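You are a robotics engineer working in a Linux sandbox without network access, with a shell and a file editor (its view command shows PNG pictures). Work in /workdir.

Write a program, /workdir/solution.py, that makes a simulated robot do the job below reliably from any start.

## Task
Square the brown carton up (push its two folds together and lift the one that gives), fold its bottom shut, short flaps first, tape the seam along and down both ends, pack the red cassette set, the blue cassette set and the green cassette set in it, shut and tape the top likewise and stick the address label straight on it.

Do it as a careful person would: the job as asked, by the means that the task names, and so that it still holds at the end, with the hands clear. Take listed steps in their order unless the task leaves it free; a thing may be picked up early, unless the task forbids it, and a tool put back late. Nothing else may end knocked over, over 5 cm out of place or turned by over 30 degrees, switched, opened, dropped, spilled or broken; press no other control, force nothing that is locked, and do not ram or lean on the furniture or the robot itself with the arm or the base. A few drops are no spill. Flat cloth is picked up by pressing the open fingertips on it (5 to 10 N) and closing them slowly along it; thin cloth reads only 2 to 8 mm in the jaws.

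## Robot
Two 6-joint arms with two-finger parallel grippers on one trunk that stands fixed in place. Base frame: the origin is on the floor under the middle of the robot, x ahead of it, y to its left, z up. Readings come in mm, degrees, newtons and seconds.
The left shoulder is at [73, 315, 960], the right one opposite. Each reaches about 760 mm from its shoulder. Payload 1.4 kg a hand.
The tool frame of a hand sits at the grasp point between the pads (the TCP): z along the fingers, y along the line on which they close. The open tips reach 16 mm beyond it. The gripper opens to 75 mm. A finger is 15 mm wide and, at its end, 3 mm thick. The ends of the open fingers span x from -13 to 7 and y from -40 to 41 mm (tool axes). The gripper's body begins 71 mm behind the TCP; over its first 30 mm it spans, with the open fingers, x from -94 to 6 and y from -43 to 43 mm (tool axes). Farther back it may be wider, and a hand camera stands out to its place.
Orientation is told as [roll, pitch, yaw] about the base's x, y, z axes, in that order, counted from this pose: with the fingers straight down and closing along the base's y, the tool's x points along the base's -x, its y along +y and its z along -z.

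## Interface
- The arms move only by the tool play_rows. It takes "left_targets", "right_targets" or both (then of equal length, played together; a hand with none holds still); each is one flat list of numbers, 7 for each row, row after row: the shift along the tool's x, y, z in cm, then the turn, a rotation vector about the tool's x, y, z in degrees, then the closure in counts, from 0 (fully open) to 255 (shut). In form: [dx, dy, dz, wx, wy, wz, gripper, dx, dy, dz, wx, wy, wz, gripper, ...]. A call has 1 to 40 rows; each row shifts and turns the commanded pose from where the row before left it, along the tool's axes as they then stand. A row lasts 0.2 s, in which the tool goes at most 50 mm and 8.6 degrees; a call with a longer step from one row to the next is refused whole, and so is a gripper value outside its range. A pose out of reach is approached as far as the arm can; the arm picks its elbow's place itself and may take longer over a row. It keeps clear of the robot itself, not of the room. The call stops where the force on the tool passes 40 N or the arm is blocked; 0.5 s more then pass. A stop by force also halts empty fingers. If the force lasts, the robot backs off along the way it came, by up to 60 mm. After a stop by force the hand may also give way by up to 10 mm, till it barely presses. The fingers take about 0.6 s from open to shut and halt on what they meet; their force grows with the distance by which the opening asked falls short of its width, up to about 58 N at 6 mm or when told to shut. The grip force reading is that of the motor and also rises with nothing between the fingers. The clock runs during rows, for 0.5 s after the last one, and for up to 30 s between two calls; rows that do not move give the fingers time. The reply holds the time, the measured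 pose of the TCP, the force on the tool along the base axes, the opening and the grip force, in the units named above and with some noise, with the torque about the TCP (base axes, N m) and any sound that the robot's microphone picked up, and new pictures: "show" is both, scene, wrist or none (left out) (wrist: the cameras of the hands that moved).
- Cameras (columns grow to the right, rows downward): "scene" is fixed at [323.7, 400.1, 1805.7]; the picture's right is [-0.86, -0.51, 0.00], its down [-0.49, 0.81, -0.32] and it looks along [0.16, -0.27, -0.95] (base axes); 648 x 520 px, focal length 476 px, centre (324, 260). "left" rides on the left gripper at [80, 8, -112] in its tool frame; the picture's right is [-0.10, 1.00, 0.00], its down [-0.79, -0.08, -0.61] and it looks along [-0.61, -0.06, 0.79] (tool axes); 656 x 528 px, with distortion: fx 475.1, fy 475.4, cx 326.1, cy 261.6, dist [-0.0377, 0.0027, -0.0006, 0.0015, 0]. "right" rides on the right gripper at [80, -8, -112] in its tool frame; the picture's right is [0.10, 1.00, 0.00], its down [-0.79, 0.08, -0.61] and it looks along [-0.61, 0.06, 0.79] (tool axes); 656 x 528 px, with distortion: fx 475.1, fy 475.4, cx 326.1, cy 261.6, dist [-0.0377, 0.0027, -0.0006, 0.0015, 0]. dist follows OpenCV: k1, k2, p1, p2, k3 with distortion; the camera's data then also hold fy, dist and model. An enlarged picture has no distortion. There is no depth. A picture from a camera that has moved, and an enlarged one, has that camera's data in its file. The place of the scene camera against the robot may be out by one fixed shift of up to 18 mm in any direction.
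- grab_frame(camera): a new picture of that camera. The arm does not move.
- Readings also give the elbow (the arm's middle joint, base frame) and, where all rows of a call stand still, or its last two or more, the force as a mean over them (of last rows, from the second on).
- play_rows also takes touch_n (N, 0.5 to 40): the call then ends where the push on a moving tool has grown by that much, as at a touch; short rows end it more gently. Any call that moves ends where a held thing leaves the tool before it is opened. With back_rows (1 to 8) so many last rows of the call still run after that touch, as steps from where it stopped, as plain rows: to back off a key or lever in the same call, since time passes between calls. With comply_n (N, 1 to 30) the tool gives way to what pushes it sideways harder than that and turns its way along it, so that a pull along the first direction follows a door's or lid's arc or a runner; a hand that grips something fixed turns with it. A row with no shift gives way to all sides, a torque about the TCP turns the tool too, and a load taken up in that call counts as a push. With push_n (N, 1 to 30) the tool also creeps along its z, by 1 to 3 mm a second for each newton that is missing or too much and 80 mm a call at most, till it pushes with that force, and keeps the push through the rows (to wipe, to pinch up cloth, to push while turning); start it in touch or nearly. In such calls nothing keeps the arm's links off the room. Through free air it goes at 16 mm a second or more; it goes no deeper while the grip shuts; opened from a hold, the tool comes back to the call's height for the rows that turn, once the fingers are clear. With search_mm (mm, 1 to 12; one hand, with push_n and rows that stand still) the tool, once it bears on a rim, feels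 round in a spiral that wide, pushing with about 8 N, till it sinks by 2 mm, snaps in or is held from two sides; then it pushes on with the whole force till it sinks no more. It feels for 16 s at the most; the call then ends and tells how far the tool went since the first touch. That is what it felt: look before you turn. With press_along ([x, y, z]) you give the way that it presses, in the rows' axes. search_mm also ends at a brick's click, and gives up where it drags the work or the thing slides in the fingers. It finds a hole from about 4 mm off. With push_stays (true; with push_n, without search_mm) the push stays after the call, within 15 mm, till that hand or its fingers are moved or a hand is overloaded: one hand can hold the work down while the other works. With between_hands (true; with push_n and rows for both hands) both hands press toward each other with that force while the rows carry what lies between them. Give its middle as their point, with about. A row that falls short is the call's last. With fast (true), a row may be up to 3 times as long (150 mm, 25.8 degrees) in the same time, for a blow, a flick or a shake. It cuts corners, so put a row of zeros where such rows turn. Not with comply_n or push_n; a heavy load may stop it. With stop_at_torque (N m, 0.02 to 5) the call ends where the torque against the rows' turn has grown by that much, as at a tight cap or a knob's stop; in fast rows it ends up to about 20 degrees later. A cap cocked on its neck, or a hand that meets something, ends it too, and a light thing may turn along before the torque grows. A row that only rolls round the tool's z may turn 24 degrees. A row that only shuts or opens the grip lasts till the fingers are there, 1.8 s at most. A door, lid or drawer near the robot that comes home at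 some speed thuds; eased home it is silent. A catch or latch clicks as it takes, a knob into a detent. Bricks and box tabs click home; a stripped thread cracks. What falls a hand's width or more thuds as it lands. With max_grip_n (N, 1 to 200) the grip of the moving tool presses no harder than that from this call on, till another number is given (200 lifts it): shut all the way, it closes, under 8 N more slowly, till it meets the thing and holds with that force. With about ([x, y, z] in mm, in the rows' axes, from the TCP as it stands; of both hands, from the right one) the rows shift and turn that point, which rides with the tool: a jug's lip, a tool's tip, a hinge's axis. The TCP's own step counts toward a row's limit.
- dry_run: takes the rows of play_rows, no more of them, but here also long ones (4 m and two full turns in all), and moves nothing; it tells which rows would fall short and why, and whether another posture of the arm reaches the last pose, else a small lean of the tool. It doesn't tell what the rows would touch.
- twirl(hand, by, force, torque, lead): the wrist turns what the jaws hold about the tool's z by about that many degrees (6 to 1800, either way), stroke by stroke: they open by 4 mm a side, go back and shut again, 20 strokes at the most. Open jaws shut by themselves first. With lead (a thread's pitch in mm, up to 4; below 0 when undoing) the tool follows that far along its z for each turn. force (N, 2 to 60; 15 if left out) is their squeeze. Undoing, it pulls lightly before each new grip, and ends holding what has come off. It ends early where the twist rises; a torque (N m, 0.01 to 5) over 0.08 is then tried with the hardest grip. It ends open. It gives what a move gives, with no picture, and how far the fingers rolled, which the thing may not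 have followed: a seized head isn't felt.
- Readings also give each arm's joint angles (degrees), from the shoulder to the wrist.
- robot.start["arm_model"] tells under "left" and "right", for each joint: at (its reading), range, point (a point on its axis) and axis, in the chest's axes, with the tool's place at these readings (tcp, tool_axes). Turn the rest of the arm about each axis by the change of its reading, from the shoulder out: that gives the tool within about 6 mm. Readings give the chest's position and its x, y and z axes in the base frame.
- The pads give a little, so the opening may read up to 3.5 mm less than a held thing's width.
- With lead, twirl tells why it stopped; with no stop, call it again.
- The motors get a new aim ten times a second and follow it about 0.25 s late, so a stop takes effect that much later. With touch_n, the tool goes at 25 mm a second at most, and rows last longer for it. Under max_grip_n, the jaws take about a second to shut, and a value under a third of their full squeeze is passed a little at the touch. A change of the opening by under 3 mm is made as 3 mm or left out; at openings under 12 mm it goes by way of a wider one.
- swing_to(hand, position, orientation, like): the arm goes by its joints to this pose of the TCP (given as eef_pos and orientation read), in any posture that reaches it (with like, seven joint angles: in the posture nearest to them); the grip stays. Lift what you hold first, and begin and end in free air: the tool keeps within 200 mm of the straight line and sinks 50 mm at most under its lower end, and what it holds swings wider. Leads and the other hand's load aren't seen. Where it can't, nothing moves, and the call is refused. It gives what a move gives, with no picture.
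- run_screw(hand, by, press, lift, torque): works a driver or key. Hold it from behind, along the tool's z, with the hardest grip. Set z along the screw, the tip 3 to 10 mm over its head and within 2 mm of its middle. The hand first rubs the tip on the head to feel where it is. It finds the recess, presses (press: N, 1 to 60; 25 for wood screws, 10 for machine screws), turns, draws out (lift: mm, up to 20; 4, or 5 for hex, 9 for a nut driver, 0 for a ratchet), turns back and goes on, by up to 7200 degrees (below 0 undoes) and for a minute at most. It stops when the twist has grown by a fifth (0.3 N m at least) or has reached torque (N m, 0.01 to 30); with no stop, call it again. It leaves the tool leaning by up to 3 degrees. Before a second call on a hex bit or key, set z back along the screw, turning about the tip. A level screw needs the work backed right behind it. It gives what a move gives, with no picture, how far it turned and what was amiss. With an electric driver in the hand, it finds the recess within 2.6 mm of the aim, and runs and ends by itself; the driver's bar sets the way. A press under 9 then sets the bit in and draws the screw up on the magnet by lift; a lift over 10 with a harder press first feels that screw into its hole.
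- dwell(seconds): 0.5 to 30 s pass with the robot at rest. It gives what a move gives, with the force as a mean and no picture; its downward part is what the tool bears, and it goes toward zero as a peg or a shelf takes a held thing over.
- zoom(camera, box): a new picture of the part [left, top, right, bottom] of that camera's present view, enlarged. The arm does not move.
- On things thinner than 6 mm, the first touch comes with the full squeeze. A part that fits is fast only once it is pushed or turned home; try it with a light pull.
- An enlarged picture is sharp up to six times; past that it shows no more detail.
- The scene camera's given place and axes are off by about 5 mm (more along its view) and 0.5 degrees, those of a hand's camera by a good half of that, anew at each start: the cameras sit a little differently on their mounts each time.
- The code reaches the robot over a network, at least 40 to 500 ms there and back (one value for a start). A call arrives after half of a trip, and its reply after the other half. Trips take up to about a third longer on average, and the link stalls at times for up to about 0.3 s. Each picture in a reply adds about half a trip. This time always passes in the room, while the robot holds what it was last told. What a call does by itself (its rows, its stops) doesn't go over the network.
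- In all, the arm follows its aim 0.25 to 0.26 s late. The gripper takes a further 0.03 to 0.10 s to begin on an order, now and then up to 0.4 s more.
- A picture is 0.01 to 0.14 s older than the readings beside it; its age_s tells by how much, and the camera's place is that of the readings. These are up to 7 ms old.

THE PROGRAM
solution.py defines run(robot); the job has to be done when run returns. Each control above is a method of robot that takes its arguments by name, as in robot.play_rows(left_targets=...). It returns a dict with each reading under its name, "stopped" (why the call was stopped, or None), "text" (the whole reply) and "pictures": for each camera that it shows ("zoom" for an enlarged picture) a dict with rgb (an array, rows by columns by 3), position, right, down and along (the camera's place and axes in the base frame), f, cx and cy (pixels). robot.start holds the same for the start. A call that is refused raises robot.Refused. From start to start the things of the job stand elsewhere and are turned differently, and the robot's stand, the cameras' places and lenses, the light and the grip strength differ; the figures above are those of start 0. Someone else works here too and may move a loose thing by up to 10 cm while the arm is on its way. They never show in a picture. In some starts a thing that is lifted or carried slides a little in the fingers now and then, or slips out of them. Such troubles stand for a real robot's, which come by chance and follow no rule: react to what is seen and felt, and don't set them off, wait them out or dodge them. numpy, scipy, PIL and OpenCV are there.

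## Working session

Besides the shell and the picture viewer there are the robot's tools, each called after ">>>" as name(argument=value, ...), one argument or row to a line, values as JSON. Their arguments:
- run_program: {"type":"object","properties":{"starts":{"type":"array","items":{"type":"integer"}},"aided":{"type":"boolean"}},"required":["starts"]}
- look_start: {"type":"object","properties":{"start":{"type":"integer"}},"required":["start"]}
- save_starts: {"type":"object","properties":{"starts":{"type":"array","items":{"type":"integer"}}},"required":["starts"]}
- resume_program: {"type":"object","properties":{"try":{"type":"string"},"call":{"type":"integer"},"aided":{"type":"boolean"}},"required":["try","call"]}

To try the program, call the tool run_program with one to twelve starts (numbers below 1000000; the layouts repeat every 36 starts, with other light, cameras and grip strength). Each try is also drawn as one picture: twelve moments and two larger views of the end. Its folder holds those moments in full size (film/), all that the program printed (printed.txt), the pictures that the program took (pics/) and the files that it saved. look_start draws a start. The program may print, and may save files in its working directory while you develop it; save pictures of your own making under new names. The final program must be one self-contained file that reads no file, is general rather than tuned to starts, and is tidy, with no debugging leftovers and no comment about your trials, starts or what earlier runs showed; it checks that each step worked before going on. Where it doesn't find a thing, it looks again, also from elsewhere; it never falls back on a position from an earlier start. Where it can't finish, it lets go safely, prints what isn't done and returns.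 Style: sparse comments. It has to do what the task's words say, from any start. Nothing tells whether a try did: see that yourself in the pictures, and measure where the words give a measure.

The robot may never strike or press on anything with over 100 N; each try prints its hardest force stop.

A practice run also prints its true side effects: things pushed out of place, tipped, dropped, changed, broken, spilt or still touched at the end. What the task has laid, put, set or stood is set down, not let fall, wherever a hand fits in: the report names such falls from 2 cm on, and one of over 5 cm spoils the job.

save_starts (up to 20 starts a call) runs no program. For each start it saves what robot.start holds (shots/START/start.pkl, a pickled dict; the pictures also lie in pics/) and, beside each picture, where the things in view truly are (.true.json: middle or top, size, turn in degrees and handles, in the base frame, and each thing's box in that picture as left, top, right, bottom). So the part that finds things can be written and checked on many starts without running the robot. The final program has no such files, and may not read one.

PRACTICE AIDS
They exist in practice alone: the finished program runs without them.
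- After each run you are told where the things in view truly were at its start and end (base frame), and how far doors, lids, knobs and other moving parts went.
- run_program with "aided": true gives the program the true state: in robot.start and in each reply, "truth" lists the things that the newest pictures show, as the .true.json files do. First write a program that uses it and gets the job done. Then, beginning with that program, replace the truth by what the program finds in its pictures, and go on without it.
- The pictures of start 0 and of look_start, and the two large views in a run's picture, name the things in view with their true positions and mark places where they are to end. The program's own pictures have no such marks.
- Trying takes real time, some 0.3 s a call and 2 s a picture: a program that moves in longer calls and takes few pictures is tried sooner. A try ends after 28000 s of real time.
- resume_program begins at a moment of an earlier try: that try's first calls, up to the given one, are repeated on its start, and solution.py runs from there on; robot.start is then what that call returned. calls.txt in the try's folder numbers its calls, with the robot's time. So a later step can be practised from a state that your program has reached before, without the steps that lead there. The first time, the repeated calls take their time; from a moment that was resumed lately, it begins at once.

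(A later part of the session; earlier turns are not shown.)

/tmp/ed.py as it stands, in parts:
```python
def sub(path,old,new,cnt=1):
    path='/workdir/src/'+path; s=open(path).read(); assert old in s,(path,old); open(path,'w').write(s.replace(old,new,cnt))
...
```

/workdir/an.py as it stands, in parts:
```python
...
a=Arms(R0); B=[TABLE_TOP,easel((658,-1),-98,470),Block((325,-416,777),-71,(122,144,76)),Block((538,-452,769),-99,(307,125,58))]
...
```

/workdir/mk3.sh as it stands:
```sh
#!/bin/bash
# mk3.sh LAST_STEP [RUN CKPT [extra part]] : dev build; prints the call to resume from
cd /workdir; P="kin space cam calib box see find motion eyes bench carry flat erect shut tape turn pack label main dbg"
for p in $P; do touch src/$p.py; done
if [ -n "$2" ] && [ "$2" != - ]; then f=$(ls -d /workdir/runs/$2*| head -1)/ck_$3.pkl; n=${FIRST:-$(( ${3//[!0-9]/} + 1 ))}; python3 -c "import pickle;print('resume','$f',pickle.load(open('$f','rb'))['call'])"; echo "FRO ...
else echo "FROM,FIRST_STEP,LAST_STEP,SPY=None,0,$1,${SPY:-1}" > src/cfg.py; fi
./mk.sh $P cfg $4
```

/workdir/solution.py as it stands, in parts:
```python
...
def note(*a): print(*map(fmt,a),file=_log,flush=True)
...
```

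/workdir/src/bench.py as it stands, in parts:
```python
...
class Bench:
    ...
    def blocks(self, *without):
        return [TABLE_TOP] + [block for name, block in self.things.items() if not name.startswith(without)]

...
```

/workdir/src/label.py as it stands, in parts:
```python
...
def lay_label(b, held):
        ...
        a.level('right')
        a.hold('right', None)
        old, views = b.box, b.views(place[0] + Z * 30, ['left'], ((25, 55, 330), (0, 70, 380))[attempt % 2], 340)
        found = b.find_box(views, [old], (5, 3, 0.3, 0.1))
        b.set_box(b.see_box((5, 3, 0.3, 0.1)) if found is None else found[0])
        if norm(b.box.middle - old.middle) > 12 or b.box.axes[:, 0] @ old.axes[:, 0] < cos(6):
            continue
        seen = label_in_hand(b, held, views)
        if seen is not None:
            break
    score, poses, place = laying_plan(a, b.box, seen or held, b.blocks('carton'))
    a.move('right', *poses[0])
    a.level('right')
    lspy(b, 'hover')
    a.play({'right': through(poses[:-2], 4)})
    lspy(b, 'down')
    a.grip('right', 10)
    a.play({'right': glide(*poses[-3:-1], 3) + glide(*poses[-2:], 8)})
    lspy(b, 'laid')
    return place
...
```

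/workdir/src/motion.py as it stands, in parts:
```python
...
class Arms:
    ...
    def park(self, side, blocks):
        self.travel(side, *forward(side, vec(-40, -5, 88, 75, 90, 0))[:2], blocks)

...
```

```bash
cd /workdir; cat src/erect.py src/shut.py src/turn.py src/pack.py
```

```text
def approach(ps, Rs, backs=(60, 30, 0)):
    """The poses by which the hand comes in along its fingers to the first pose of each path."""
    return ps[:, :1] - np.outer(backs, (1, 1, 1)) * Rs[:, :1, :, 2], repeated(Rs[:, 0], len(backs))


def best_path(plan):
    return [x[np.argmax(plan[0])] for x in plan]


def standing_plan(a, box, spot, blocks):
    """Score, path and hand for pinching the lying carton's upper bottom flap, turning it up and taking it over spot."""
    flap, t, options = (1, 1), np.linspace(0, 1, 25), []
    pitch, on = np.minimum(90, 144 * t), np.clip(1.5 * t - 0.4, 0, 1)
    middles = box.middle + np.outer(on, spot.middle - box.middle)
    middles[:, 2] = TABLE + 74 * cos(pitch) + 120 * sin(pitch) + np.minimum(25, 100 * t)
    along, lean, roll = np.array(list(itertools.product((-50, -25, 0, 25, 50), range(-50, 51, 10), (90, -90))), float).T
    for side, bend in itertools.product(SIDES, (25, 35)):
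        swing = wrap(bearing(spot.axes[:, 0]) - bearing(box.axes[:, 0]) + 90 + 90 * SIGN[side])
        track = [box.but(middle=m, axes=R) for m, R in zip(middles, rot(Z, swing * on) @ rot(box.axes[:, 0], -pitch) @ box.axes)]
        bends = np.minimum(0, pitch - bend)
        ps = np.stack([c.on_flap(flap, angle, 44, along) for c, angle in zip(track, bends)], 1)
        Rs = np.array([c.flap_axes(flap, angle) for c, angle in zip(track, bends)]) @ (rot(X, 180 + lean) @ rot(Z, roll))[:, None]
        score = np.minimum.reduce([a.score(side, ps[:, ::3], Rs[:, ::3], 10, blocks, other=False),
                                   a.score(side, *approach(ps, Rs), 75, blocks + [box.flap(f) for f in FLAPS if f != flap], other=False) + 3,
                                   a.score(side, *approach(ps[:, ::-1], Rs[:, ::-1], (50, 0)), 40, blocks, other=False) + 3])
        options.append((*best_path((np.minimum(score, 10) - np.abs(along) / 25 - bend / 10 + 2.5, ps, Rs)), side))
    return max(options, key=lambda option: option[0])


def is_lying(box):
    return box.axes[2, 1] > 0.7


def stand_up(b):
    """Stands the tube on its top flaps at the work spot."""
    a = b.a
    for _ in range(5):
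        if not is_lying(b.box):
            return
        if b.box.shear < 45:
            open_carton(b)
        box, tube = b.box, b.spot.but(shear=b.box.shear - 4)
        score, ps, Rs, side = standing_plan(a, box, b.spot, b.blocks('carton'))
        note('stand', score, side, ps[0], Rs[0][:, 2])
        if score < -3:
            bring_carton(b)
            continue
        a.park(OTHER[side], b.blocks())
        a.closure[side] = 0
        a.travel(side, ps[0] - Rs[0][:, 2] * 70, Rs[0], b.blocks())
        if b.box_moved([side]):
            see_lying(b, box.shear)
            continue
        a.move(side, ps[0], Rs[0], speed=15)
        a.grip(side, 0, max_grip_n=30)
        spy(b, 'pinched')
        try:
            a.play({side: through(list(zip(ps, Rs)))})
            spy(b, 'turned')
            a.shift(side, -Z * 6, speed=3)
            a.feel(side, -Z, 30)
        except Slipped:
            pass
        a.grip(side, 40)
        a.shift(side, -a.aim[side][1][:, 2] * 60)
        b.set_box(tube)
        if not b.see_box((12, 6, 7, 6), [box, lying(*flat_pose(box), 30)]).axes[2, 2] > 0.7:
            see_lying(b, b.box.shear)
    raise Trouble('the carton does not get stood up')


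def squaring_plan(a, box, goal, far, blocks):
    """Both hands on the long flaps: they take the tube to the goal and shear it to far and back to square."""
    track = [box] + [box.but(middle=p, axes=R) for p, R in glide((box.middle, box.axes), (goal.middle, goal.axes), 15, 4)]
    if far:
        track += [track[-1].but(shear=angle) for angle in (*np.linspace(box.shear, far, 13)[1:], *[far] * 12, *np.linspace(far, 90, 11))]
    along, lean, roll = np.array(list(itertools.product((-50, -25, 0, 25, 50), range(-50, 51, 10), (90, -90))), float).T
    plans = {}
    for side, flap in zip(SIDES, LONG):
        bends = np.r_[box.folds[FLAPS.index(flap)], np.zeros(len(track) - 1)]
        ps = np.stack([c.on_flap(flap, angle, 46, along) for c, angle in zip(track, bends)], 1)
        Rs = np.array([c.flap_axes(flap, angle) for c, angle in zip(track, bends)]) @ (rot(X, 180 + lean) @ rot(Z, roll))[:, None]
        score = np.minimum(a.score(side, ps[:, ::3], Rs[:, ::3], 10, blocks, other=False),
                           a.score(side, *approach(ps, Rs), 40, blocks + [box.flap(f) for f in SHORT], other=False))
        Rs = Rs[:, [0, *range(len(track)), -1]]
        ps = np.hstack([ps[:, :1] - 60 * Rs[:, :1, :, 2], ps, ps[:, -1:] - 60 * Rs[:, -1:, :, 2]])
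        plans[side] = score - np.abs(along) / 50, ps, Rs
    return a.pair(plans, (36, 36), 40)


def square(b):
    """Works the standing tube's creases until it stays square, at the work spot."""
    a, over = b.a, {1: 140.0, -1: 46.0}
    for _ in range(5):
        box = b.box
        way = 1 if box.shear < 90 else -1
        off = abs(box.shear - 90) > 4.5 and box.under.max() < 45
        if not off and at_spot(box, b.spot):
            return
        goals = [box.but(middle=p, axes=R) for p, R in glide((box.middle, box.axes), (b.spot.middle, b.spot.axes), steps=3)[::-1]]
        plan = lambda goal: squaring_plan(a, box, goal, over[way] if off else None, b.blocks('carton'))
        goal = first_good(goals, [lambda goal: plan(goal)[0]], 2)[0]
        score, plans = plan(goal)
        note('square', score, box.shear, over[way])
        a.travel_both({s: (ps[0], Rs[0]) for s, (ps, Rs) in plans.items()}, (38, 38), parts(b))
        if b.box_moved():
            b.see_box((12, 6, 3, 4))
            continue
        a.play({s: glide(a.aim[s], (ps[1], Rs[1]), 15) + [(ps[1], Rs[1], 255)] for s, (ps, Rs) in plans.items()}, max_grip_n=30)
        spy(b, 'pinched')
        a.play({s: list(zip(ps, Rs))[1:-1] for s, (ps, Rs) in plans.items()})
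        spy(b, 'sheared')
        a.play({s: [(ps[-2], Rs[-2], counts(36))] + glide(a.aim[s], (ps[-1], Rs[-1]), 15) for s, (ps, Rs) in plans.items()})
        b.set_box(goal.but(shear=90 if off else box.shear))
        over[way] += off * np.clip(90 - b.see_box((6, 4, 6, 4)).shear, -10, 10)
    if abs(b.box.shear - 90) > 8:
        raise Trouble('the carton does not stay square')


def at_spot(box, spot):
    return norm((box.middle - spot.middle)[:2]) < 14 and box.axes[:, 0] @ spot.axes[:, 0] > cos(6)
CREASE = 160.0, 390.0
FAR, NEAR, FIRST, SECOND = FLAPS
FAR_FINGER = vec(0, -39, 16)


def poke(box, flap, angles, radius, along):
    """Where a fingertip bears on a flap at these angles, and the force that it takes."""
    angles = np.asarray(angles, float)
    push = -box.flap_axes(flap, angles)[..., 0] * (CREASE[flap[0]] / radius * np.clip(angles / 15, 0, 1))[:, None]
    return box.on_flap(flap, angles, radius, along, 4), push


def tip_path(side, tips, forces, Rs, at=TIP):
    return [braced(side, t - R @ at, R, f, at) for t, f, R in zip(tips, forces, np.broadcast_to(Rs, (len(tips), 3, 3)))]


def tip_plan(a, side, tips, Rs, blocks, touched, width=0, at=TIP, other=False):
    Rs = repeated(Rs, len(tips)) if Rs.ndim == 3 else Rs
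    ps = tips - Rs @ at
    return a.score(side, ps, Rs, width, blocks, touched, other), ps, Rs


def pinch_plan(a, side, box, flap, angles, grips, blocks):
    """The best way to pinch a flap and turn it through these angles: score, positions and axes."""
    along, radius, lean, roll = np.array(list(itertools.product(*grips, (90, -90))), float).T[..., None]
    ps = box.on_flap(flap, angles, radius, along)
    Rs = box.flap_axes(flap, angles) @ rot(X, 180 - lean) @ rot(Z, roll)
    around = blocks + [box.flap(f) for f in FLAPS if f != flap]
    score = np.minimum(a.score(side, ps[:, ::2], Rs[:, ::2], 6, around, [box.body(False)], False),
                       a.score(side, *approach(ps, Rs), 36, around + [box.body(False)], other=False))
    return best_path((score, ps, Rs))


def parts(b):
    """The things on the table, with the carton as its body and its four flaps."""
    return b.blocks('carton') + [b.box.body(False)] + [b.box.flap(f) for f in FLAPS]


def pinch(b, side, p, R):
    b.a.closure[side] = counts(36)
    b.a.reach(side, p - R[:, 2] * 60, R, parts(b))
    b.a.move(side, p, R, speed=15)
    b.a.grip(side, 0, max_grip_n=30)


def unpinch(a, side, p, R):
    a.move(side, p, R, speed=8)
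    a.grip(side, 22)
    a.shift(side, -R[:, 2] * 60, speed=15)


def bearing_down(side, ps, Rs):
    return [braced(side, p, R, -Z * 2, np.zeros(3)) for p, R in zip(ps, Rs)]


def straddle_plan(a, box, blocks):
    """The open left hand leads the near short flap down; the open right hand follows on the far one and spans both."""
    length, across = box.axes.T[:2]
    lead = vec(-12, 0, 8, 15, 22, 30, 38, 45, 52, 60, 70, 80, 90, 100, 100, 100, 100)
    trail = vec(-12, 0, 9, 18, 27, 35, 42, 47, 51, 55, 58, 60, 62, 65, 76, 87, 97)
    ways = {'left': (*poke(box, NEAR, lead, np.interp(lead, (0, 60), (58, 42)), 0), frame(length * sin(54) - Z * cos(54), across), TIP),
            'right': (*poke(box, FAR, trail, 62.5, -25), rot(length, np.interp(trail, (0, 97), (35, 17))) @ frame(-Z, -length), FAR_FINGER)}
    around = blocks + [box.flap(f) for f in LONG]
    score = min(tip_plan(a, s, tips, np.broadcast_to(Rs, (1, len(tips), 3, 3)), around, [], 75, at)[0][0] for s, (tips, _, Rs, at) in ways.items())
    return score, {s: tip_path(s, *way) for s, way in ways.items()}


def first_plan(a, box, blocks):
    angles = np.linspace(box.folds[2], 76, 13)
    shut_short = box.but(folds=(95, 95, *box.folds[2:]))
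    return *pinch_plan(a, 'left', shut_short, FIRST, angles, ((75, 82, 88), (42, 50, 56), (60, 70, 80)), blocks), angles


def fold_short(b):
    """Pushes both short flaps flat; the right hand stays on them."""
    a, box = b.a, b.box
    length = box.axes[:, 0]
    score, paths = straddle_plan(a, box, b.blocks('carton'))
    note('straddle', score, paths['left'][0][1].T @ box.axes)
    a.travel_both({s: (path[0][0] - path[0][1][:, 2] * 50, path[0][1]) for s, path in paths.items()}, (75, 75), parts(b))
    if b.box_moved():
        return False
    a.play({s: glide(a.aim[s], path[0], 15) for s, path in paths.items()})
    a.play(paths)
    for _ in range(4):
        off = (a.point('right') - box.middle) @ length + 1
        note('right', (a.point('right') - box.middle) @ box.axes, 'left', (a.point('left') - box.middle) @ box.axes)
        if abs(off) < 2:
            break
        a.shift('right', -length * off, speed=4)
    spy(b, 'straddled')
    a.shift('left', Z * 15 - length * 15, speed=8)
    a.shift('left', Z * 10 - length * 50)
    b.set_box(box.but(folds=(97, 97, *box.folds[2:])))
    return True


def fold_long(b, straddled):
    """The left hand folds one long flap over the short ones and holds it while the right hand folds the other."""
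    a, box, blocks = b.a, b.box, b.blocks('carton')
    across = box.axes[:, 1]
    score, ps, Rs, bends = first_plan(a, box, blocks)
    note('first', score, (ps[0] - box.middle) @ box.axes, Rs[0].T @ box.axes)
    pinch(b, 'left', ps[0], Rs[0])
    path, (low, high) = bearing_down('left', ps, Rs), np.searchsorted(bends, (42, 66))
    a.play({'left': path[:low + 2]})
    if straddled:
        a.shift('right', Z * 25 - across * 3, speed=8)
        a.shift('right', Z * 75 - across * 15)
    a.play({'left': path[low + 2:] + path[-1:] * 35 + path[high:][::-1]})
    spy(b, 'first')
    b.set_box(box.but(folds=(90, 90, bends[high], box.folds[3])))
    angles = vec(-18, -8, 0, 7, 15, 22, 27, 32, 36, 41, 46, 52, 60, 69, 78, 86) + min(0, box.folds[3]) * np.linspace(1, 0, 16)
    tips, forces = poke(box, SECOND, angles, 60, -62)
    leans = hands(bearing(across) + vec(0, 15, 30), (30, 42), (0,))
    score, _, axes = best_path(tip_plan(a, 'right', tips, leans, blocks, [box.flap(SECOND, angles), box.body(False)]))
    note('second', score, axes[0].T @ box.axes)
    pushing = tip_path('right', tips, forces, axes)
    a.closure['right'] = 255
    a.travel('right', *pushing[0], parts(b))
    yielding_at = np.interp(angles, (31, 51), (high, low)).round().astype(int)
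    holding_back = [braced('left', ps[i], Rs[i], -Z * 2 - f * (0.85, 0.85, 0), np.zeros(3)) for i, f in zip(yielding_at, forces)]
    start = a.pose('left')[0]
    for i, j in ((0, 8), (8, 12), (12, 16)):
        a.play({'right': pushing[i:j], 'left': holding_back[i:j]})
        spy(b, 'second %d' % angles[j - 1])
        note('     left moved', (a.pose('left')[0] - start) @ box.axes, 'right off', (a.point('right') - tips[j - 1]) @ box.axes, 'F', a.force('right') @ box.axes, a.force('left') @ box.axes)
    a.play({'right': pushing[-1:] * 15})
    spy(b, 'second')
    a.play({'right': list(zip(tips - axes @ TIP, axes))[:3:-1], 'left': holding_back[:-4:-1] + path[low:low + 1]})
    unpinch(a, 'left', ps[max(low - 1, 0)], Rs[max(low - 1, 0)])
    a.shift('right', Z * 40 - across * 20)


def shut(b):
    """Folds the upper end's flaps in, the short ones first, till the long ones stay leaning over them."""
    for _ in range(6):
        if b.box.folds[2:].min() > 28:
            return
        trapped = b.box.folds[2:].max() > 25
        if not trapped:
            square(b)
        elif first_plan(b.a, b.box, b.blocks('carton'))[0] < 0:
            bring_box(b, b.spot)
        if trapped or fold_short(b):
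            fold_long(b, not trapped)
            b.set_box(b.box.but(folds=(85, 85, 39, 44)))
        b.see_box((8, 5, 1, 12), [b.box.but(folds=f) for f in ((85, 85, 35, 10), (55, 55, 10, 10))])
    raise Trouble('the flaps do not stay folded')
PADDLES = {'left': 48, 'right': 0}


def lowest(box):
    """How far the carton's middle lies over its lowest point."""
    body = box.body()
    return np.abs(body.axes[2]) @ body.size / 2 + (box.middle - body.middle)[2] - 1


def carrying_plan(a, box, goal, pitch, blocks):
    """An open and a shut hand on the long walls raise the carton's near side by pitch and set it down at goal (x, y, yaw).

    The open hand turns the carton and the shut one is its pivot. The fingers stay nearly level, or their tips would slide.
    Returns the score, each hand's path, the carton's turns along it and the carton at its end."""
    across, t = box.axes[:, 1], np.r_[0, np.linspace(0, 1, 25), 1]
    on, checked = np.clip(1.3 * t - 0.15, 0, 1), np.r_[0, 1:26:3, 26]
    yaws = rot(Z, wrap(goal[2] + 90 - bearing(across)) * on)
    turns = yaws @ rot(across, pitch * on)
    middles = box.middle + np.outer(on, vec(*goal[:2], 0) - box.middle)
    middles[:, 2] = TABLE + vec(*(lowest(box.but(axes=R @ box.axes)) for R in turns))
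    middles[:, 2] += np.minimum(16 if pitch else 8, 110 * np.minimum(t, 1 - t))
    touched = middles + turns @ box.axes[:, 2] * (24 if middles[-1, 2] < TABLE + 70 else 8)
    slabs = Block(middles[checked, None], turns[checked] @ box.axes, (LENGTH + 8, WIDTH + 8, 250))
    ahead, spans, plans = np.cross(across, Z), WIDTH / 2 + np.r_[28, np.full(25, 5), 28], {}
    for side in SIDES:
        inward, pivot = across * SIGN[side], not PADDLES[side]
        grid = itertools.product((45, 55, 65, 72, 77, 84), range(-90, 271, 45 if pivot else 15), range(0, 360, 30 if pivot else 180))
        lean, rise, roll = np.array(list(grid), float).T
        Rs = (yaws if pivot else turns) @ (rot(across, -rise) @ rot(ahead * SIGN[side], lean) @ frame(-Z, ahead) @ rot(Z, roll))[:, None]
        Rs = Rs[(Rs[..., 2, 2].min(1) > -0.23) & (Rs[:, -1, 2, 2] < 0.05)]
        ps = touched - turns @ inward * spans[:, None] - Rs @ TIP
        plans[side] = a.score(side, ps[:, checked], Rs[:, checked], PADDLES[side], blocks, [slabs], other=False), ps, Rs
    return *a.pair(plans, PADDLES.values(), 15), turns, box.but(middle=middles[-1], axes=turns[-1] @ box.axes)


def carry_box(b, plan, squeeze=8):
    """Carries the carton between both hands as planned and finds it again."""
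    a, (score, plans, turns, end), start = b.a, plan, b.box
    if score < -1:
        raise Trouble('the carton cannot be reached from both sides')
    note('carry', score, start.middle, end.middle, [Rs[0][:, 2] for _, Rs in plans.values()])
    inward = {s: turns @ start.axes[:, 1] * SIGN[s] for s in SIDES}
    a.travel_both({s: (ps[0], Rs[0]) for s, (ps, Rs) in plans.items()}, PADDLES.values(), parts(b))
    if b.box_moved():
        b.see_box((12, 6, 0.5, 2))
        return
    free = {s: list(zip(*plan)) for s, plan in plans.items()}
    held = {s: [braced(s, *pose, n * squeeze) for pose, n in zip(free[s], inward[s])] for s in SIDES}
    span = lambda: norm(a.point('left') - a.point('right'))
    a.play({s: glide(*free[s][:2], steps=3) + glide(free[s][1], held[s][1], steps=5) for s in SIDES})
    note('span', (a.point('left') - start.middle) @ start.axes, (a.point('right') - start.middle) @ start.axes)
    spy(b, 'squeezed')
    width, now = span(), 15
    if not a.play({s: path[2:16] for s, path in held.items()}) and span() > width - 5:
        note('span', width, span()); spy(b, 'half')
        a.play({s: path[16:-1] + [(path[-1][0] - Z * 3, path[-1][1]) for path in [path[:-1]] * 2] for s, path in held.items()})
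        now = -2
    note('span', width, span()); spy(b, 'carried')
    a.play({s: glide(a.aim[s], free[s][now], steps=4) + glide(free[s][now], (free[s][now][0] - inward[s][now] * 23, free[s][now][1]), steps=3)
            for s in SIDES})
    b.set_box(end)
    b.see_box((10, 5, 0.5, 3), [start.but(middle=vec(*end.middle[:2], start.middle[2]))])


def place_of(box):
    return vec(*box.middle[:2], bearing(box.axes[:, 1]) - 90)


def hop(b, place):
    """Carries the standing carton to the place, or as far toward it as the hands manage in one go."""
    carry_box(b, best_carry(b, np.linspace(place, place_of(b.box), 6)[:5], 0))


def bring_box(b, spot, enough=lambda box: False):
    """Moves the standing carton to the spot, or only till it stands well enough."""
    for _ in range(5):
        if at_spot(b.box, spot) or enough(b.box):
            return
        hop(b, place_of(spot))


def best_carry(b, goals, pitch, suits=lambda box: 9):
    """The plan to the first of the goals that the arms manage well and that suits what follows, else the best."""
    blocks = b.blocks('carton')

    def room(plan):
        yaw = place_of(plan[3])[2]
        rim = outline(Block((*plan[3].middle[:2], TABLE + 30), yaw, np.abs(rot(Z, -yaw) @ plan[3].axes) @ (LENGTH, WIDTH, DEPTH)))
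        return min(plan[0], inside(b.table, rim).min() + 35, gap(rim, blocks[1:]) - 30)

    plan, score = first_good((carrying_plan(b.a, b.box, goal, pitch, blocks) for goal in goals), (room, lambda plan: suits(plan[3])), 3)
    note('best', score)
    return plan


def near(place):
    return np.add(place, sorted(itertools.product((0, -15, 15, 30), (0, -25, 25), (0, -7, 7)), key=lambda d: norm(d * vec(1, 0.7, 3))))


def upside_down(x, y, yaw):
    """The carton on its open top flaps, with the top as the end being worked on."""
    return Carton((x, y, TABLE + 119), rot(Z, yaw) * (-1, 1, -1), under=[90] * 4)


def quarter_turns(b, start, place):
    blocks = b.blocks('carton', *ORDER)
    first = carrying_plan(b.a, start, place, 90, blocks)
    return first, carrying_plan(b.a, first[3], place, 90, blocks)


def turning_place(b):
    """Where the carton is best turned over and packed."""
    places = sorted(((x, y, round(y / 9) + turn) for x in (435, 415, 455, 475) for y in range(-20, 221, 30) for turn in (3, -4, 10)),
                    key=lambda p: norm(vec(p[0] - 440, (p[1] - 30) / 2, (p[2] - p[1] / 9 - 3) * 3)))
    packable = lambda p: packing_score(b.a, Carton((*p[:2], TABLE + 50), p[2], under=[90] * 4), b.blocks('carton', *ORDER)) + 2
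    on_table = lambda p: inside(b.table, outline(Block((*p[:2], TABLE), p[2], (LENGTH, WIDTH, 0)))).min() / 2 + 5
    place, score = first_good(places, (on_table, packable, lambda p: min(plan[0] for plan in quarter_turns(b, upside_down(*p), p))), 5)
    note('turning', place, score)
    return vec(*place)


def turning_floor(b, start):
    """The cells of the table that turning the carton over takes."""
    ways = quarter_turns(b, upside_down(*place_of(start)), b.turning)
    return floor_taken([Block((*p[:2], TABLE), p[2], (270, 190, 9)) for p in np.linspace(place_of(start), b.turning, 4)], [plan[1] for plan in ways])


def turn_over(b):
    """Turns the carton onto its taped bottom in two quarter turns."""
    a, blocks = b.a, b.blocks('carton', *ORDER)
    if b.box.under.min() < 90:
        glance(b)
        clear_away(b, turning_floor(b, b.box))
        b.set_box(Carton(b.box.middle, b.box.axes * (-1, 1, -1), 180 - b.box.shear, under=[90] * 4))
    turnable = lambda box: carrying_plan(a, box, place_of(box), 90, blocks)[0]
    for _ in range(8):
        up = b.box.axes[2, 2]
        if up > 0.5:
            return
        places = near(b.turning)[:12 if place_of(b.box)[2] > b.turning[2] - 25 else 1]
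        plan = best_carry(b, places, 90, turnable if up < -0.5 else lambda end: packing_score(a, end, blocks) + 2)
        if plan[0] > 1 or norm(place_of(b.box) - b.turning) < 12:
            carry_box(b, plan)
        else:
            hop(b, b.turning)
    raise Trouble('the carton does not get turned over')
SLOTS, SHIFTS = (51, 0, -51), (-28, -18, 18, 28)


def slots(box, along):
    """A cassette set standing across the carton, either way round."""
    return either_way(cassette(*box.at(along, 0, 0)[:2], bearing(box.axes[:, 1]), 5))


def way_in(box, along):
    """Down between the flaps at the carton's near end, then over to the slot."""
    back = box.axes[:, 0] * min(0, -45 - along)
    return np.array([back + Z * 178, back + Z * 130, back + Z * 85, Z * 80, Z * 45, Z * 12, Z * 0])


def packing_score(a, box, blocks):
    grips = cassette_grips(SHIFTS)
    return min(putting_scores(a, slots(box, along)[0], grips, way_in(box, along), blocks + box.plates()).max() for along in SLOTS)


def in_box(b, colour, views):
    """How many square millimetres of that colour the views show inside the carton."""
    within_walls = b.box.body(False).distance(GROUND + Z * 50) < -6
    return max(np.nansum(plan_of([view], colour, 76, b.box.plates())[within_walls]) * CELL ** 2 for view in views)


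def pack(b):
    a = b.a
    packable = lambda box: packing_score(a, box, b.blocks('carton', *ORDER)) + 2
    for colour, along in list(zip(ORDER, SLOTS))[len(b.packed):]:
        if packable(b.box) < 2.5:
            carry_box(b, best_carry(b, near(b.turning + (-15, 25, 0)), 0, packable))
        a.park('right', b.blocks())
        for _ in range(3):
            if move_cassette(b, colour, slots(b.box, along), way_in(b.box, along), b.blocks('carton', *ORDER) + b.box.plates(), cassette_grips(SHIFTS)):
                break
            clear_away(b, floor_taken([Block(b.box.middle, b.box.axes, (280, 230, 9))]), also=[colour])
        else:
            raise Trouble(f'the {colour} cassette set is out of reach')
        del b.things[colour]
        b.packed.append(colour)
        b.see_box((6, 3, 0.5, 3))
        area = in_box(b, colour, [b.e.scene(b.box.middle), b.e.hand('left')])
        note('packed', colour, area, [(t['centre'], t['yaw'], t['tilt']) for t in thing('cassette set')])
        if area < 1000 and not FAKE:
            raise Trouble(f'the {colour} cassette set is not in the carton')
```

```bash
cd /workdir; cat src/tape.py src/eyes.py; cat ends.sh log.sh; tail -8 /tmp/fk_all.txt
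```

```text
ROLLER = vec(141, -51.5, 0)
GUN_BALLS = np.array([(0, 0, z, 13) for z in (-16, 0, 16)] + [(x, 31.5, 0, 15) for x in (-175, -225, -255, -282)]
                     + [(-106 + 28 * cos(t), 60 + 28 * sin(t), 0, 30) for t in range(0, 360, 45)]
                     + [(-25, 20, 0, 28), (-50, 30, 0, 28), (-145, 70, -20, 12)])
# The tool's pose in the gun's frame, which has its origin in the roller, x toward the nose and y toward the roll.
GUN_GRIP = vec(-178, 31.5, 0), frame(vec(sin(18), 0, -cos(18)), -Y)
GUN_WEIGHT, GUN_MIDDLE = 4.5, vec(-120, 38, -3)
# The roller's way: along the carton, over its top, the handle's tilt, and the push along the carton and up.
DOWN_FAR = [(135, 35, 80, 0, 0), (130, -50, 80, 0, 0)]
UP_FAR = [(116, -50, 80, -5, 0), (116, -36, 80, -5, 1.3), (116, -20, 80, -5, 1.3), (116, -4, 80, -5, 1.3)]
OVER_FAR = [(120, -2, 80, 0, 0), (118, 19, 78, 0, 0), (98, 19, 75, 0, 0), (98, 12, 75, 0, -6), (72, 12, 72, -1.5, -6)]
ALONG = [(x, 12, tilt, -1.5, -6) for x, tilt in ((50, 62), (20, 55), (-10, 50), (-40, 45), (-70, 38), (-97, 35))]
OVER_NEAR = [(-104, 16, 35, 0, 0), (-128, 15, 35, 0, 0), (-128, -17, 32, 0, 0)]
DOWN_NEAR = [(-116, -17, 32, 5, 0), (-116, -32, 32, 5, -1.3), (-116, -46, 32, 5, -1.3)]
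CUT = [(-122, -46, 32, 0, 0), (-124, -46, 50, 0, 0), (-140, -25, 50, 0, 0), (-140, 90, 55, 0, 0)]


def gun_pose(box, along, height, tilt):
    """The gun upright over the seam with its handle raised by tilt."""
    length = box.axes[:, 0]
    return box.at(along, 0, DEPTH / 2 + 1.5 + height), np.column_stack([length, Z, np.cross(length, Z)]) @ rot(Z, -tilt)


def gun_load():
    return np.column_stack([(GUN_BALLS[:, :3] - GUN_GRIP[0]) @ GUN_GRIP[1], GUN_BALLS[:, 3]])


def gun_way(box, way):
    return map(np.array, zip(*(holding(gun_pose(box, *k[:3]), GUN_GRIP) for k in way)))


def taping_plan(a, box, blocks):
    ps, Rs = gun_way(box, DOWN_FAR + OVER_FAR[3:] + ALONG[1::2] + OVER_NEAR[2:] + DOWN_NEAR[2:] + CUT[1:])
    return a.score('right', ps[None], Rs[None], 22, blocks, [box.body(False)], False, gun_load())


def gun_on_table(b):
    return vec(*b.gun[:2], TABLE + 29) + rot(Z, b.gun[2]) @ ROLLER, rot(Z, b.gun[2])


def gun_again(b, views):
    """Where the gun lies now, first sought where it lay."""
    others = b.solids('gun')
    pose = best_fit(lambda k: gun_parts(*k)[:1], [b.gun], (4, 4, 2), views, 'red', [*others, gun_parts(*b.gun)[1]], 4, least=0.6)
    return find_gun(views, others) if pose is None else pose


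def gun_reach(b):
    """The hand's pose at the lying gun. Far out the fingers lean, and the gun rolls into line with them as it rises.

    Also returns how far the handle has to rise for that."""
    (p, R), leans = holding(gun_on_table(b), GUN_GRIP), np.arange(0, 37, 4)
    ps, Rs = p + np.outer(sin(leans), Z * 6), rot(heading(b.gun[2]), leans) @ R
    score = b.a.score('right', ps[:, None] + np.outer((0, 75), Z), repeated(Rs, 2), 52, b.blocks('gun', 'carton'), other=False)
    best = np.argmax(np.minimum(score, 8) - leans / 8)
    note('gun lean', leans[best], score[best])
    return ps[best], Rs[best], 38 * sin(leans[best])


def take_gun(b):
    """Lifts the gun by its handle."""
    a = b.a
    for _ in range(5):
        old, (p, R, _) = b.gun, gun_reach(b)
        a.closure['right'] = counts(52)
        a.reach('right', p + Z * 75, R, b.blocks())
        pose = gun_again(b, [b.e.hand('right'), b.e.scene(p, 450)])
        note('gun', old, pose)
        b.set_gun(b.search('tape gun', lambda views: gun_again(b, views), p, ['right']) if pose is None else pose)
        if pose is None or norm(b.gun - old) > 12:
            continue
        p, R, rise = gun_reach(b)
        a.move('right', p + Z * 45, R)
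        a.move('right', p, speed=12)
        a.settle('right', p, np.zeros(3), 1.5)
        if 17 < a.grip('right', 0, max_grip_n=12) < 27 + rise:
            a.play({'right': [(p + Z * rise * share, R) for share in (0.3, 0.6, 1, 1)]}, max_grip_n=200)
            a.hold('right', gun_load(), GUN_WEIGHT, (GUN_MIDDLE - GUN_GRIP[0]) @ GUN_GRIP[1])
            del b.things['gun'], b.things['gun handle']
            a.play({'right': glide(a.aim['right'], (p + Z * 35, R), 8) + glide((p + Z * 35, R), (p + Z * 70, R), 15)})
            note('gun lifted', a.opening('right'))
            return
        a.grip('right', 52)
        a.move('right', p + Z * 75, R)
    raise Trouble('the tape gun could not be gripped')


def put_gun_back(b):
    a, (p, R, rise) = b.a, gun_reach(b)
    a.reach('right', p + Z * 60, R, b.blocks())
    a.move('right', p + Z * (rise + 8), speed=12)
    a.shift('right', -Z * 6, speed=3)
    a.hold('right', None)
    a.play({'right': [(p + Z * (rise - 1), R)] * 2 + [(p + Z * rise * share, R, counts(52 - 30 * share)) for share in np.linspace(0.9, 0, 8)]})
    a.shift('right', Z * 80)
    b.set_gun(b.gun)


class Roller:
    """Leads the gun's roller over the carton; slip is where it truly is less where it reads, in the carton's axes."""

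    def __init__(self, b):
        self.b, self.slip, self.at = b, np.zeros(3), -GUN_GRIP[0] @ GUN_GRIP[1]

    def pose(self, along, height, tilt, push, lift):
        box = self.b.box
        p, R = holding(gun_pose(box, along, height, tilt), GUN_GRIP)
        return braced('right', p - box.axes @ self.slip, R, box.axes[:, 0] * push + Z * lift, self.at)

    def miss(self, along, height, *_):
        """What the roller lacks of that place, in the carton's axes."""
        box = self.b.box
        return (gun_pose(box, along, height, 0)[0] - self.b.a.point('right', self.at)) @ box.axes - self.slip

    def follow(self, way):
        """Returns how many lengths of tape were heard to come off the roll."""
        a, stops = self.b.a, [self.b.a.aim['right']] + [self.pose(*k) for k in way]
        if a.play({'right': through(stops, 8, 4, self.at)}):
            raise Blocked('the tape gun is held up')
        gspy(self.b, GUN_GRIP, way[-1]); note('      slip', self.slip, 'miss', self.miss(*way[-1]), a.heard)
        return a.heard.count('rip')

    def press(self, place, axis):
        """Presses on a face, which shows where the roller is along that axis."""
        rips = self.follow([place])
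        self.slip[axis] += np.clip(self.miss(*place)[axis], -14, 14)
        return rips + self.follow([place])

    def line_up(self, place):
        """Lines the roller up with the seam, by the camera of the hand that holds the flaps."""
        b, sides = self.b, np.arange(-60, 60.1, 0.5)
        view, box = b.e.hand('left'), b.box
        turns, spans = np.arange(-8, 8.1, 0.5), np.arange(-20, 96, 2.0)
        lines = box.at(0, 0, DEPTH / 2 + 1.5) + (rot(Z, turns) @ box.axes[:, 0])[:, None] * spans[:, None]
        strips = lines[:, None] + np.outer(sides, box.axes[:, 1])[:, None]
        light, free = (vec(*(view.sample(image, strip) for strip in strips)) for image in (view.tones()[..., 1], view.free))
        dips = ((ndimage.median_filter(light, (1, 31, 1)) - light) * ndimage.minimum_filter1d(free, 15, 1)).mean(-1)
        turn, side = np.unravel_index(np.argmax(ndimage.uniform_filter1d(dips, 5)), dips.shape)
        note('seam', turns[turn], sides[side], dips.max())
        if dips.max() > 0.12:
            b.set_box(box.but(middle=box.at(0, sides[side], 0), axes=rot(Z, turns[turn]) @ box.axes))
        box, roller = b.box, b.a.point('right', self.at)
        lines = (roller - box.axes[:, 0] * 12 + np.outer(np.arange(-4, 16), Z))[:, None] + np.outer(sides, box.axes[:, 1])
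        tape = view.sample(view.mask('tape'), lines).mean(0)
        match = np.convolve(tape, np.r_[[-1] * 16, [1] * 100, [-1] * 16] / 100, 'same')
        note('roller', sides[np.argmax(match)], match.max())
        if match.max() > 0.4:
            self.slip[1] = sides[np.argmax(match)]

    def tape_wall(self, clear, way):
        """Rolls over a wall; if no tape comes, again a little to either side."""
        for side in (0, 7, -14):
            self.slip[1] += side
            self.follow(clear)
            if self.press(way[0], 0) + self.follow(way[1:]):
                return True
            self.follow([(clear[-1][0], *way[-1][1:3], 0, 0)])
            clear = clear[-1:]
        self.slip[1] += 7
        return False


def hold_shut(b):
    """Presses both long flaps down with the open left hand; returns whether they lie flat."""
    a, box = b.a, b.box
    length, across = box.axes.T[:2]
    side = 0.5 * FLAP * (sin(box.folds[3]) - sin(box.folds[2]))
    heights, widths = vec(135, 105, 90, 75, 64, 56, 51, 50), vec(75, 75, 75, 70, 62, 54, 48, 48)
    tips = np.array([box.at(-20, side * share, h) for share, h in zip(np.clip((heights - 60) / 45, 0, 1), heights)])
    leans = np.array([frame(length * sin(t) - Z * cos(t), across) for t in (40, 45, 35)])
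    scores, ps, Rs = tip_plan(a, 'left', tips, leans, b.blocks('carton'), [box.body(False)], 75, other=True)
    score, _, axes = best_path((np.minimum(scores, (8, 7, 3)), ps, Rs))
    note('hold', score, axes[0].T @ box.axes)
    path = tip_path('left', tips, np.outer((0, 0, 3, 7, 10, 11, 12, 12), -Z), axes)
    a.closure['left'] = 0
    a.travel('left', *path[0], parts(b))
    if b.box_moved(['left']):
        return False
    a.play({'left': [(*pose, counts(width)) for pose, width in zip(path, widths) for _ in range(2)]})
    spy(b, 'held')
    note('tips', (a.point('left') - box.middle) @ box.axes)
    b.set_box(box.but(folds=(90, 90, 90, 90)))
    return a.point('left')[2] < box.middle[2] + DEPTH / 2 + 12


def pressing_plan(a, box, blocks):
    """The shut left hand bears on the top beside the seam, clear of the gun's way."""
    way = OVER_FAR[-1:] + ALONG[::2] + ALONG[-1:] + DOWN_NEAR[-1:] + CUT[1::2]
    right = arm_balls('right', inverse('right', *gun_way(box, way))[0], 22, gun_load())
    leans = hands(bearing(-box.axes[:, 1]) + vec(0, 15, 30, 45, 60), (25, 40, 55), range(-180, 1, 45))
    options = []
    for along in (-20, 20):
        score, ps, Rs = tip_plan(a, 'left', np.array([box.at(along, 57, h) for h in (95, 50)]), leans, blocks, [box.body(False)])
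        apart = gap_between(arm_balls('left', inverse('left', ps[:, 1:], Rs[:, 1:])[0], 0), right).min(-1)
        options.append(best_path((np.minimum(np.minimum(score, apart / 2 - 2), 9) - 2 * Rs[:, 0, 2, 2] - 1, ps, Rs)))
    return max(options, key=lambda option: option[0])


def press_top(b):
    a = b.a
    score, ps, Rs = pressing_plan(a, b.box, b.blocks('carton'))
    note('press', score, (ps[1] - b.box.middle) @ b.box.axes, Rs[0].T @ b.box.axes)
    a.closure['left'] = 255
    a.travel('left', ps[0], Rs[0], b.blocks())
    a.move('left', ps[1] + Z * 8, speed=12)
    a.move('left', *braced('left', ps[1], Rs[1], -Z * 13), speed=4)


def lay_strip(b):
    """Lays one strip up the far wall, along the seam and down the near wall; returns whether all of it was heard."""
    a, roller = b.a, Roller(b)
    a.reach('right', *roller.pose(*DOWN_FAR[0]), parts(b))
    a.level('right')
    if not hold_shut(b):
        return False
    roller.line_up(DOWN_FAR[0])
    if not roller.tape_wall(DOWN_FAR, UP_FAR):
        roller.follow(DOWN_FAR[::-1])
        return False
    roller.follow(OVER_FAR[:3])
    rips = roller.press(OVER_FAR[3], 2) + roller.follow(OVER_FAR[4:])
    lift_off(a, 'left', b.box)
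    press_top(b)
    spy(b, 'pressed')
    rips += roller.follow(ALONG[:-1])
    roller.slip[2] += np.clip(roller.miss(*ALONG[-2])[2], -10, 10)
    edge = ALONG[-1][0] + roller.miss(*ALONG[-2])[0]
    rips += roller.follow([(edge, *ALONG[-1][1:])])
    roller.slip[0] -= 9
    whole = roller.tape_wall(OVER_NEAR, DOWN_NEAR)
    roller.follow(CUT)
    return whole and rips >= 6


def lift_off(a, side, box):
    """Takes a hand that presses on the carton's top off it."""
    p, R = a.pose(side)
    if p[2] < box.middle[2] + DEPTH / 2 + 45:
        a.move(side, p + Z * 10, R, speed=5)
        a.shift(side, Z * 15 - R[:, 2] * 55)


def near_end_bare(b):
    """Whether the left camera sees bare card where the strip should end."""
    box = b.box
    length, across = box.axes.T[:2]
    points = box.at(-LENGTH / 2 - 3.5, 0, DEPTH / 2) - np.outer((12, 20, 28), Z)
    view = b.e.look('left', points[1], b.blocks(), bearing(length), 40, 330)
    rows = points[:, None] + np.outer((-50, -42, -34, -12, 0, 12, 34, 42, 50), across)
    step = vec(-0.5, 1, -0.5) @ view.sample(view.tones(), rows).reshape(3, 3, 3, 3).mean((0, 2))
    note('near end', norm(step - step.mean()) * 100, unit(points[1] - view.p) @ length * 100)
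    return view.sample(view.free, rows).min() > 0.9 and unit(points[1] - view.p) @ length > 0.5 and norm(step - step.mean()) < 0.05


def tape(b):
    """Tapes the upper end's seam and puts the gun back."""
    a, blocks = b.a, b.blocks('carton', 'gun')
    for _ in range(4):
        whole = False
        if min(taping_plan(a, b.box, blocks)[0], pressing_plan(a, b.box, blocks)[0]) < 3:
            bring_box(b, b.spot)
        try:
            take_gun(b)
            try:
                whole = lay_strip(b)
            except Blocked:
                a.shift('right', Z * 110)
            note('strip', whole)
            lift_off(a, 'left', b.box)
            a.park('left', b.blocks())
            put_gun_back(b)
        except Slipped:
            a.hold('right', None)
            a.shift('right', Z * 60)
            lift_off(a, 'left', b.box)
            b.set_gun(b.search('tape gun', lambda views: gun_again(b, views), gun_on_table(b)[0]))
        b.see_box((8, 5, 1, 10), [b.box.but(folds=(85, 85, 45, 45))])
        if whole and b.box.folds[2:].min() > 75 and (FAKE or not near_end_bare(b)):
            return b.set_box(b.box.but(folds=[90] * 4))
    raise Trouble('the seam does not get taped')
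def looking(side, target, azimuth, dip, distance, roll):
    """The hand's poses for which its camera, sighting that way, has the target in the free part of its picture."""
    s = -SIGN[side]
    mount = Rot.from_matrix(np.column_stack([vec(-0.1 * s, 1, 0), vec(-0.79, -0.08 * s, -0.61), vec(-0.61, -0.06 * s, 0.79)]))
    sight = rot(Z, azimuth) @ rot(Y, dip) @ np.column_stack([Y, Z, X])
    R = sight @ rot(Z, roll) @ rot(X, -12) @ mount.as_matrix().T
    return target - sight[..., 2] * distance[..., None] - R @ vec(80, 8 * s, -112), R


class Eyes:
    """Takes pictures and puts their cameras where they truly are."""

    def __init__(self, arms):
        self.a, self.robot = arms, arms.robot
        self.error = {source: np.zeros(6) for source in ('scene', *SIDES)}
        self.white = dict.fromkeys(self.error, vec(150, 145, 130))
        self.whole = self.scene()

    def view(self, source, picture):
        view, a = View(picture, source), self.a
        p, R = (np.zeros(3), np.eye(3)) if source == 'scene' else a.told(source)
        view.mount = (view.p - p) @ R, R.T @ view.R
        view.arms = {s: (a.joints(s) - ZERO[s], a.opening(s), a.load[s]) for s in SIDES}
        return self.place(view)

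    def place(self, view):
        error, source = self.error[view.source], view.source
        p, R = (np.zeros(3), np.eye(3)) if source == 'scene' else forward(source, view.arms[source][0] + ZERO[source])[:2]
        view.p, view.R = p + R @ (view.mount[0] + error[:3]), R @ view.mount[1] @ from_rotvec(error[3:])
        view.reset(self.white[source])
        for side, (q, width, load) in view.arms.items():
            for i, balls in enumerate(arm_solids(side, q + ZERO[side], width, load)):
                if side != source or i not in (1, 2, 4, 5):
                    view.hide(balls)
        return view

    def hand(self, side):
        self.a.reply = self.robot.dwell(seconds=0.5)
        return self.view(side, self.robot.grab_frame(camera=side)['pictures'][side])

    def scene(self, middle=None, size=420.0):
        """The fixed camera's picture, enlarged round middle."""
        if middle is None:
            return self.view('scene', self.robot.grab_frame(camera='scene')['pictures']['scene'])
        whole = self.whole
        full = vec(*whole.rgb.shape[1::-1])
        half = full / 2 * np.clip(size * whole.K[0, 0] / norm(middle - whole.p) / full[1], 1 / 6, 0.99)
        centre = np.clip(whole.project(middle), half, full - half)
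        box = [int(v) for v in (*(centre - half), *(centre + half))]
        return self.view('scene', self.robot.zoom(camera='scene', box=box)['pictures']['zoom'])

    def aim(self, side, target, blocks, azimuth, dip, distance, roll=0.0):
        """Brings a hand's camera to bear on the target, as nearly that way as the arm can."""
        a, noise = self.a, self.a.random.normal(size=(500, 4)) * np.linspace(0, 1.6, 500)[:, None]
        values = vec(azimuth, dip, distance, roll) + noise * (25, 12, 0.08 * distance, 60)
        p, R = looking(side, target, *values.T)
        good = np.flatnonzero(a.score(side, p[:, None], R[:, None], a.width(side), blocks, load=a.load[side]) > 11)
        sight = Block((self.whole.p + target) / 2, frame(target - self.whole.p, X), (150, 150, norm(target - self.whole.p)))
        hides = gap(arm_balls(side, inverse(side, p[good], R[good])[0], 0), [sight]) < 0
        for i in good[np.argsort(norm(noise[good]) + 0.8 * hides)][:4]:
            try:
                a.travel(side, p[i], R[i], blocks)
                return
            except Trouble:
                continue

    def look(self, side, *sight, **options):
        self.aim(side, *sight, **options)
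        return self.hand(side)

    def survey(self):
        """Looks at the leaflet and the table from many postures and corrects the models of arms and cameras.

        Returns the views of the table and the marks that were seen."""
        a, views, tables, middle = self.a, [], [], vec(780, -50, 890)
        room = [Block((600, 0, TABLE), 0, (1200, 2400, 190)), easel((570, 0), 90, 1200)]
        for side in SIDES:
            a.park(side, room)
        self.whole = self.scene()
        scenes = [self.whole] + [self.scene(vec(450, y, TABLE), 480) for y in (-380, 0, 380)]
        for rolls in ((-25, 25), (-130, -95, -60, -20, 20, 60, 95, 130), (-110, -40, 40, 110), (-80, 0, 80)):
            for side in SIDES:
                s = SIGN[side]
                for roll in rolls:
                    azimuth, dip, distance = a.random.uniform((-5, 8, 330), (50, 50, 560))
                    views.append(self.look(side, middle, room, azimuth * s, dip, distance, roll))
                for x, y, azimuth in ((340, 40, 45), (520, 130, 20), (520, 480, -15), (330, 380, -10)) if len(rolls) == 8 else ():
                    tables.append(self.look(side, vec(x, -y * s, TABLE), room, azimuth * s, 72, 600))
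                a.park(side, room)
            if len(rolls) == 2:
                middle = rough_middle(views, middle)
                scenes.append(self.scene(middle, 520))
                continue
            errors, marks, shares = calibrate(scenes, views + tables)
            if all(sum(n >= 15 for v, n in zip(views + tables, shares[1:]) if v.source == s) >= 8 for s in SIDES):
                break
        for source, error in errors.items():
            self.error[source] = error[:6]
        for side in SIDES:
            ZERO[side], FOOT[side] = errors[side][6:12], FOOT[side] + errors[side][12:]
        self.balance([self.place(v) for v in scenes + tables])
        a.resume()
        return [self.place(v) for v in scenes + tables], marks

    def balance(self, views):
        """Takes each camera's white from the grey table."""
        points = GROUND[40:86:3, 80:250:3]
        for source in self.white:
            seen = np.concatenate([v.sample(v.rgb, points)[v.sample(v.free, points) > 0.9] for v in views if v.source == source])
            self.white[source] = np.median(seen[seen.min(1) > 0.75 * np.percentile(seen.min(1), 85)], 0)

    def shift(self, d, views):
        """Moves the origin of the whole model."""
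        for side in SIDES:
            FOOT[side] = FOOT[side] + d
        self.error['scene'][:3] += d
        self.a.resume()
        for view in views:
            self.place(view)
#!/bin/bash
# ends.sh RUN [N] : last step and trouble of each start of a run
cd /workdir; for d in $(ls -d runs/$1* | sort -V); do echo "${d#*start}: $(grep '^>>' $d/log.txt | tail -1 | cut -c4-) | $(grep -A30 'Traceback\|File "sol' $d/log.txt | grep -o 'in [a-z_<>]*$' | cut -c4- | tr '\n' ' ')| $(grep -E '(Trouble|Error|Blocked|Slipped|Refused)[^ ]*:' $d/log.txt | tail -1 | sed 's/<run_path>.//') | stops $(grep -c '^STOP' $d/log.txt)"; done | cut -c1-230
#!/bin/bash
cd /workdir; d=$(ls -dt runs/${RUN}* | head -1); echo $d; tail -${1:-60} $d/log.txt | sed 's/[][(),]/ /g; s/\. / /g; s/  */ /g' | cut -c1-${2:-190}
22 ok 62s cpu 759s sim 1 !!
23 ok 50s cpu 780s sim 1 !!
25 ok 46s cpu 773s sim 0 !!
24 ok 94s cpu 767s sim 2 !!
26 ok 65s cpu 754s sim 0 !!
28 ok 62s cpu 767s sim 1 !!
27 ok 112s cpu 833s sim 4 !!
29 ok 46s cpu 744s sim 0 !!
```

```bash
cd /workdir; pkill -f fake.py; cat > /tmp/e.py <<'E'
from ed import *
sub('label', """        if seen is not None:
            break
    score, poses""", """        if seen is not None:
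            break
    a.park('left', b.blocks())
    score, poses""")
E
cat ed.py; PYTHONPATH=. python3 /tmp/e.py; cat an.py | head -40; ./mk3.sh 12 -; cat mk.sh
```

```text
def sub(path,old,new,cnt=1):
    path='/workdir/src/'+path; s=open(path).read(); assert old in s,(path,old); open(path,'w').write(s.replace(old,new,cnt))
def between(path,a,b,new):
    path='/workdir/src/'+path; s=open(path).read(); i=s.index(a); j=s.index(b,i) if b else len(s); open(path,'w').write(s[:i]+new+s[j:])
import pickle,numpy as np,itertools
src=open('/workdir/solution.py').read().replace("open('log.txt','w')","__import__('sys').stdout")
exec(compile(src,'/workdir/solution.py','exec'),globals())
class R0: start=pickle.load(open('/workdir/shots/13/start.pkl','rb'))
a=Arms(R0); B=[TABLE_TOP,easel((658,-1),-98,470),Block((325,-416,777),-71,(122,144,76)),Block((538,-452,769),-99,(307,125,58))]
def why(side,ps,Rs,blocks,width=10,load=None,touched=()):
    q,room=inverse(side,ps,Rs); b=arm_balls(side,q,width,load)
    for i in range(len(ps)):
        d=np.array([k.distance(b[i,:,:3])-b[i,:,3] for k in list(blocks)+ROBOT_BODY]); d[len(blocks):,:4]=99; k,j=np.unravel_index(d.argmin(),d.shape)
        print('  ',side[0],i,ps[i].round().astype(int).tolist(),'q',q[i].round().astype(int).tolist(),'room',int(room[i]),'gap',int(d.min()),'block',k,'ball',j,'touched',int(gap(arm_balls(side,q[i],width,tips=False),touched)))
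LAY=pickle.load(open('/workdir/layouts.pkl','rb'))
def bench(st):
    l=LAY[st]; b=object.__new__(Bench); b.a=Arms(R0); b.things={}; b.packed=[]; b.table=l['table']; b.things['leaflet']=easel(l['leaf'][:2],l['leaf'][2],470)
    b.set_gun(vec(*l['gun'])); b.set_box(lying(*l['flat'])); b.set_label(vec(*l['label'])); b.things.update({c:cassette(*p) for c,p in zip(ORDER,l['cas'])})
    for s in SIDES: b.a.aim[s]=forward(s,vec(-40,-5,88,75,90,0))[:2]
    b.spot=Carton((485,-50,859),-40); return b
I=lambda v:np.round(v).astype(int).tolist()
__all__=[k for k in globals() if not k.startswith('__')]
#!/bin/bash
cd /workdir; for f in "$@"; do cat src/$f.py; echo; echo; done > solution.py; python3 -m py_compile solution.pyTraceback (most recent call last):
  File "/tmp/e.py", line 2, in <module>
    sub('label', """        if seen is not None:
    ~~~^^^^^^^^^^^^^^^^^^^^^^^^^^^^^^^^^^^^^^^^^
                break
                ^^^^^
    ...<2 lines>...
        a.park('left', b.blocks())
        ^^^^^^^^^^^^^^^^^^^^^^^^^^
        score, poses""")
        ^^^^^^^^^^^^^^^^
  File "/tmp/ed.py", line 2, in sub
    path='/workdir/src/'+path; s=open(path).read(); assert old in s,(path,old); open(path,'w').write(s.replace(old,new,cnt))
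                                 ~~~~^^^^^^
FileNotFoundError: [Errno 2] No such file or directory: '/workdir/src/label'
```

```bash
cd /workdir; sed -i "s/sub('label',/sub('label.py',/" /tmp/e.py; python3 /tmp/e.py; ./mk3.sh 12 -; cat > /tmp/t.py <<'E'
import sys; sys.path.insert(0,'/workdir')
import fake
src=open('/workdir/solution.py').read()
E
python3 - <<'E'
import re
s=open('/workdir/src/motion.py').read()
s=s.replace("""            except Trouble:
                continue
            finally:""","""            except Trouble as t:
                note('both', first, t)
                continue
            finally:""")
open('/workdir/src/motion.py','w').write(s)
E
./mk3.sh 12 -; OMP_NUM_THREADS=1 python3 fake.py 2 | tail -22 | cut -c1-200
```

```text
Traceback (most recent call last):
  File "/workdir/fake.py", line 64, in <module>
    else: one(S[0])
          ~~~^^^^^^
  File "/workdir/fake.py", line 51, in one
    g['STEPS'][0]=('stock',stock)
    ~~~~~~~~~~^^^
TypeError: 'tuple' object does not support item assignment
```

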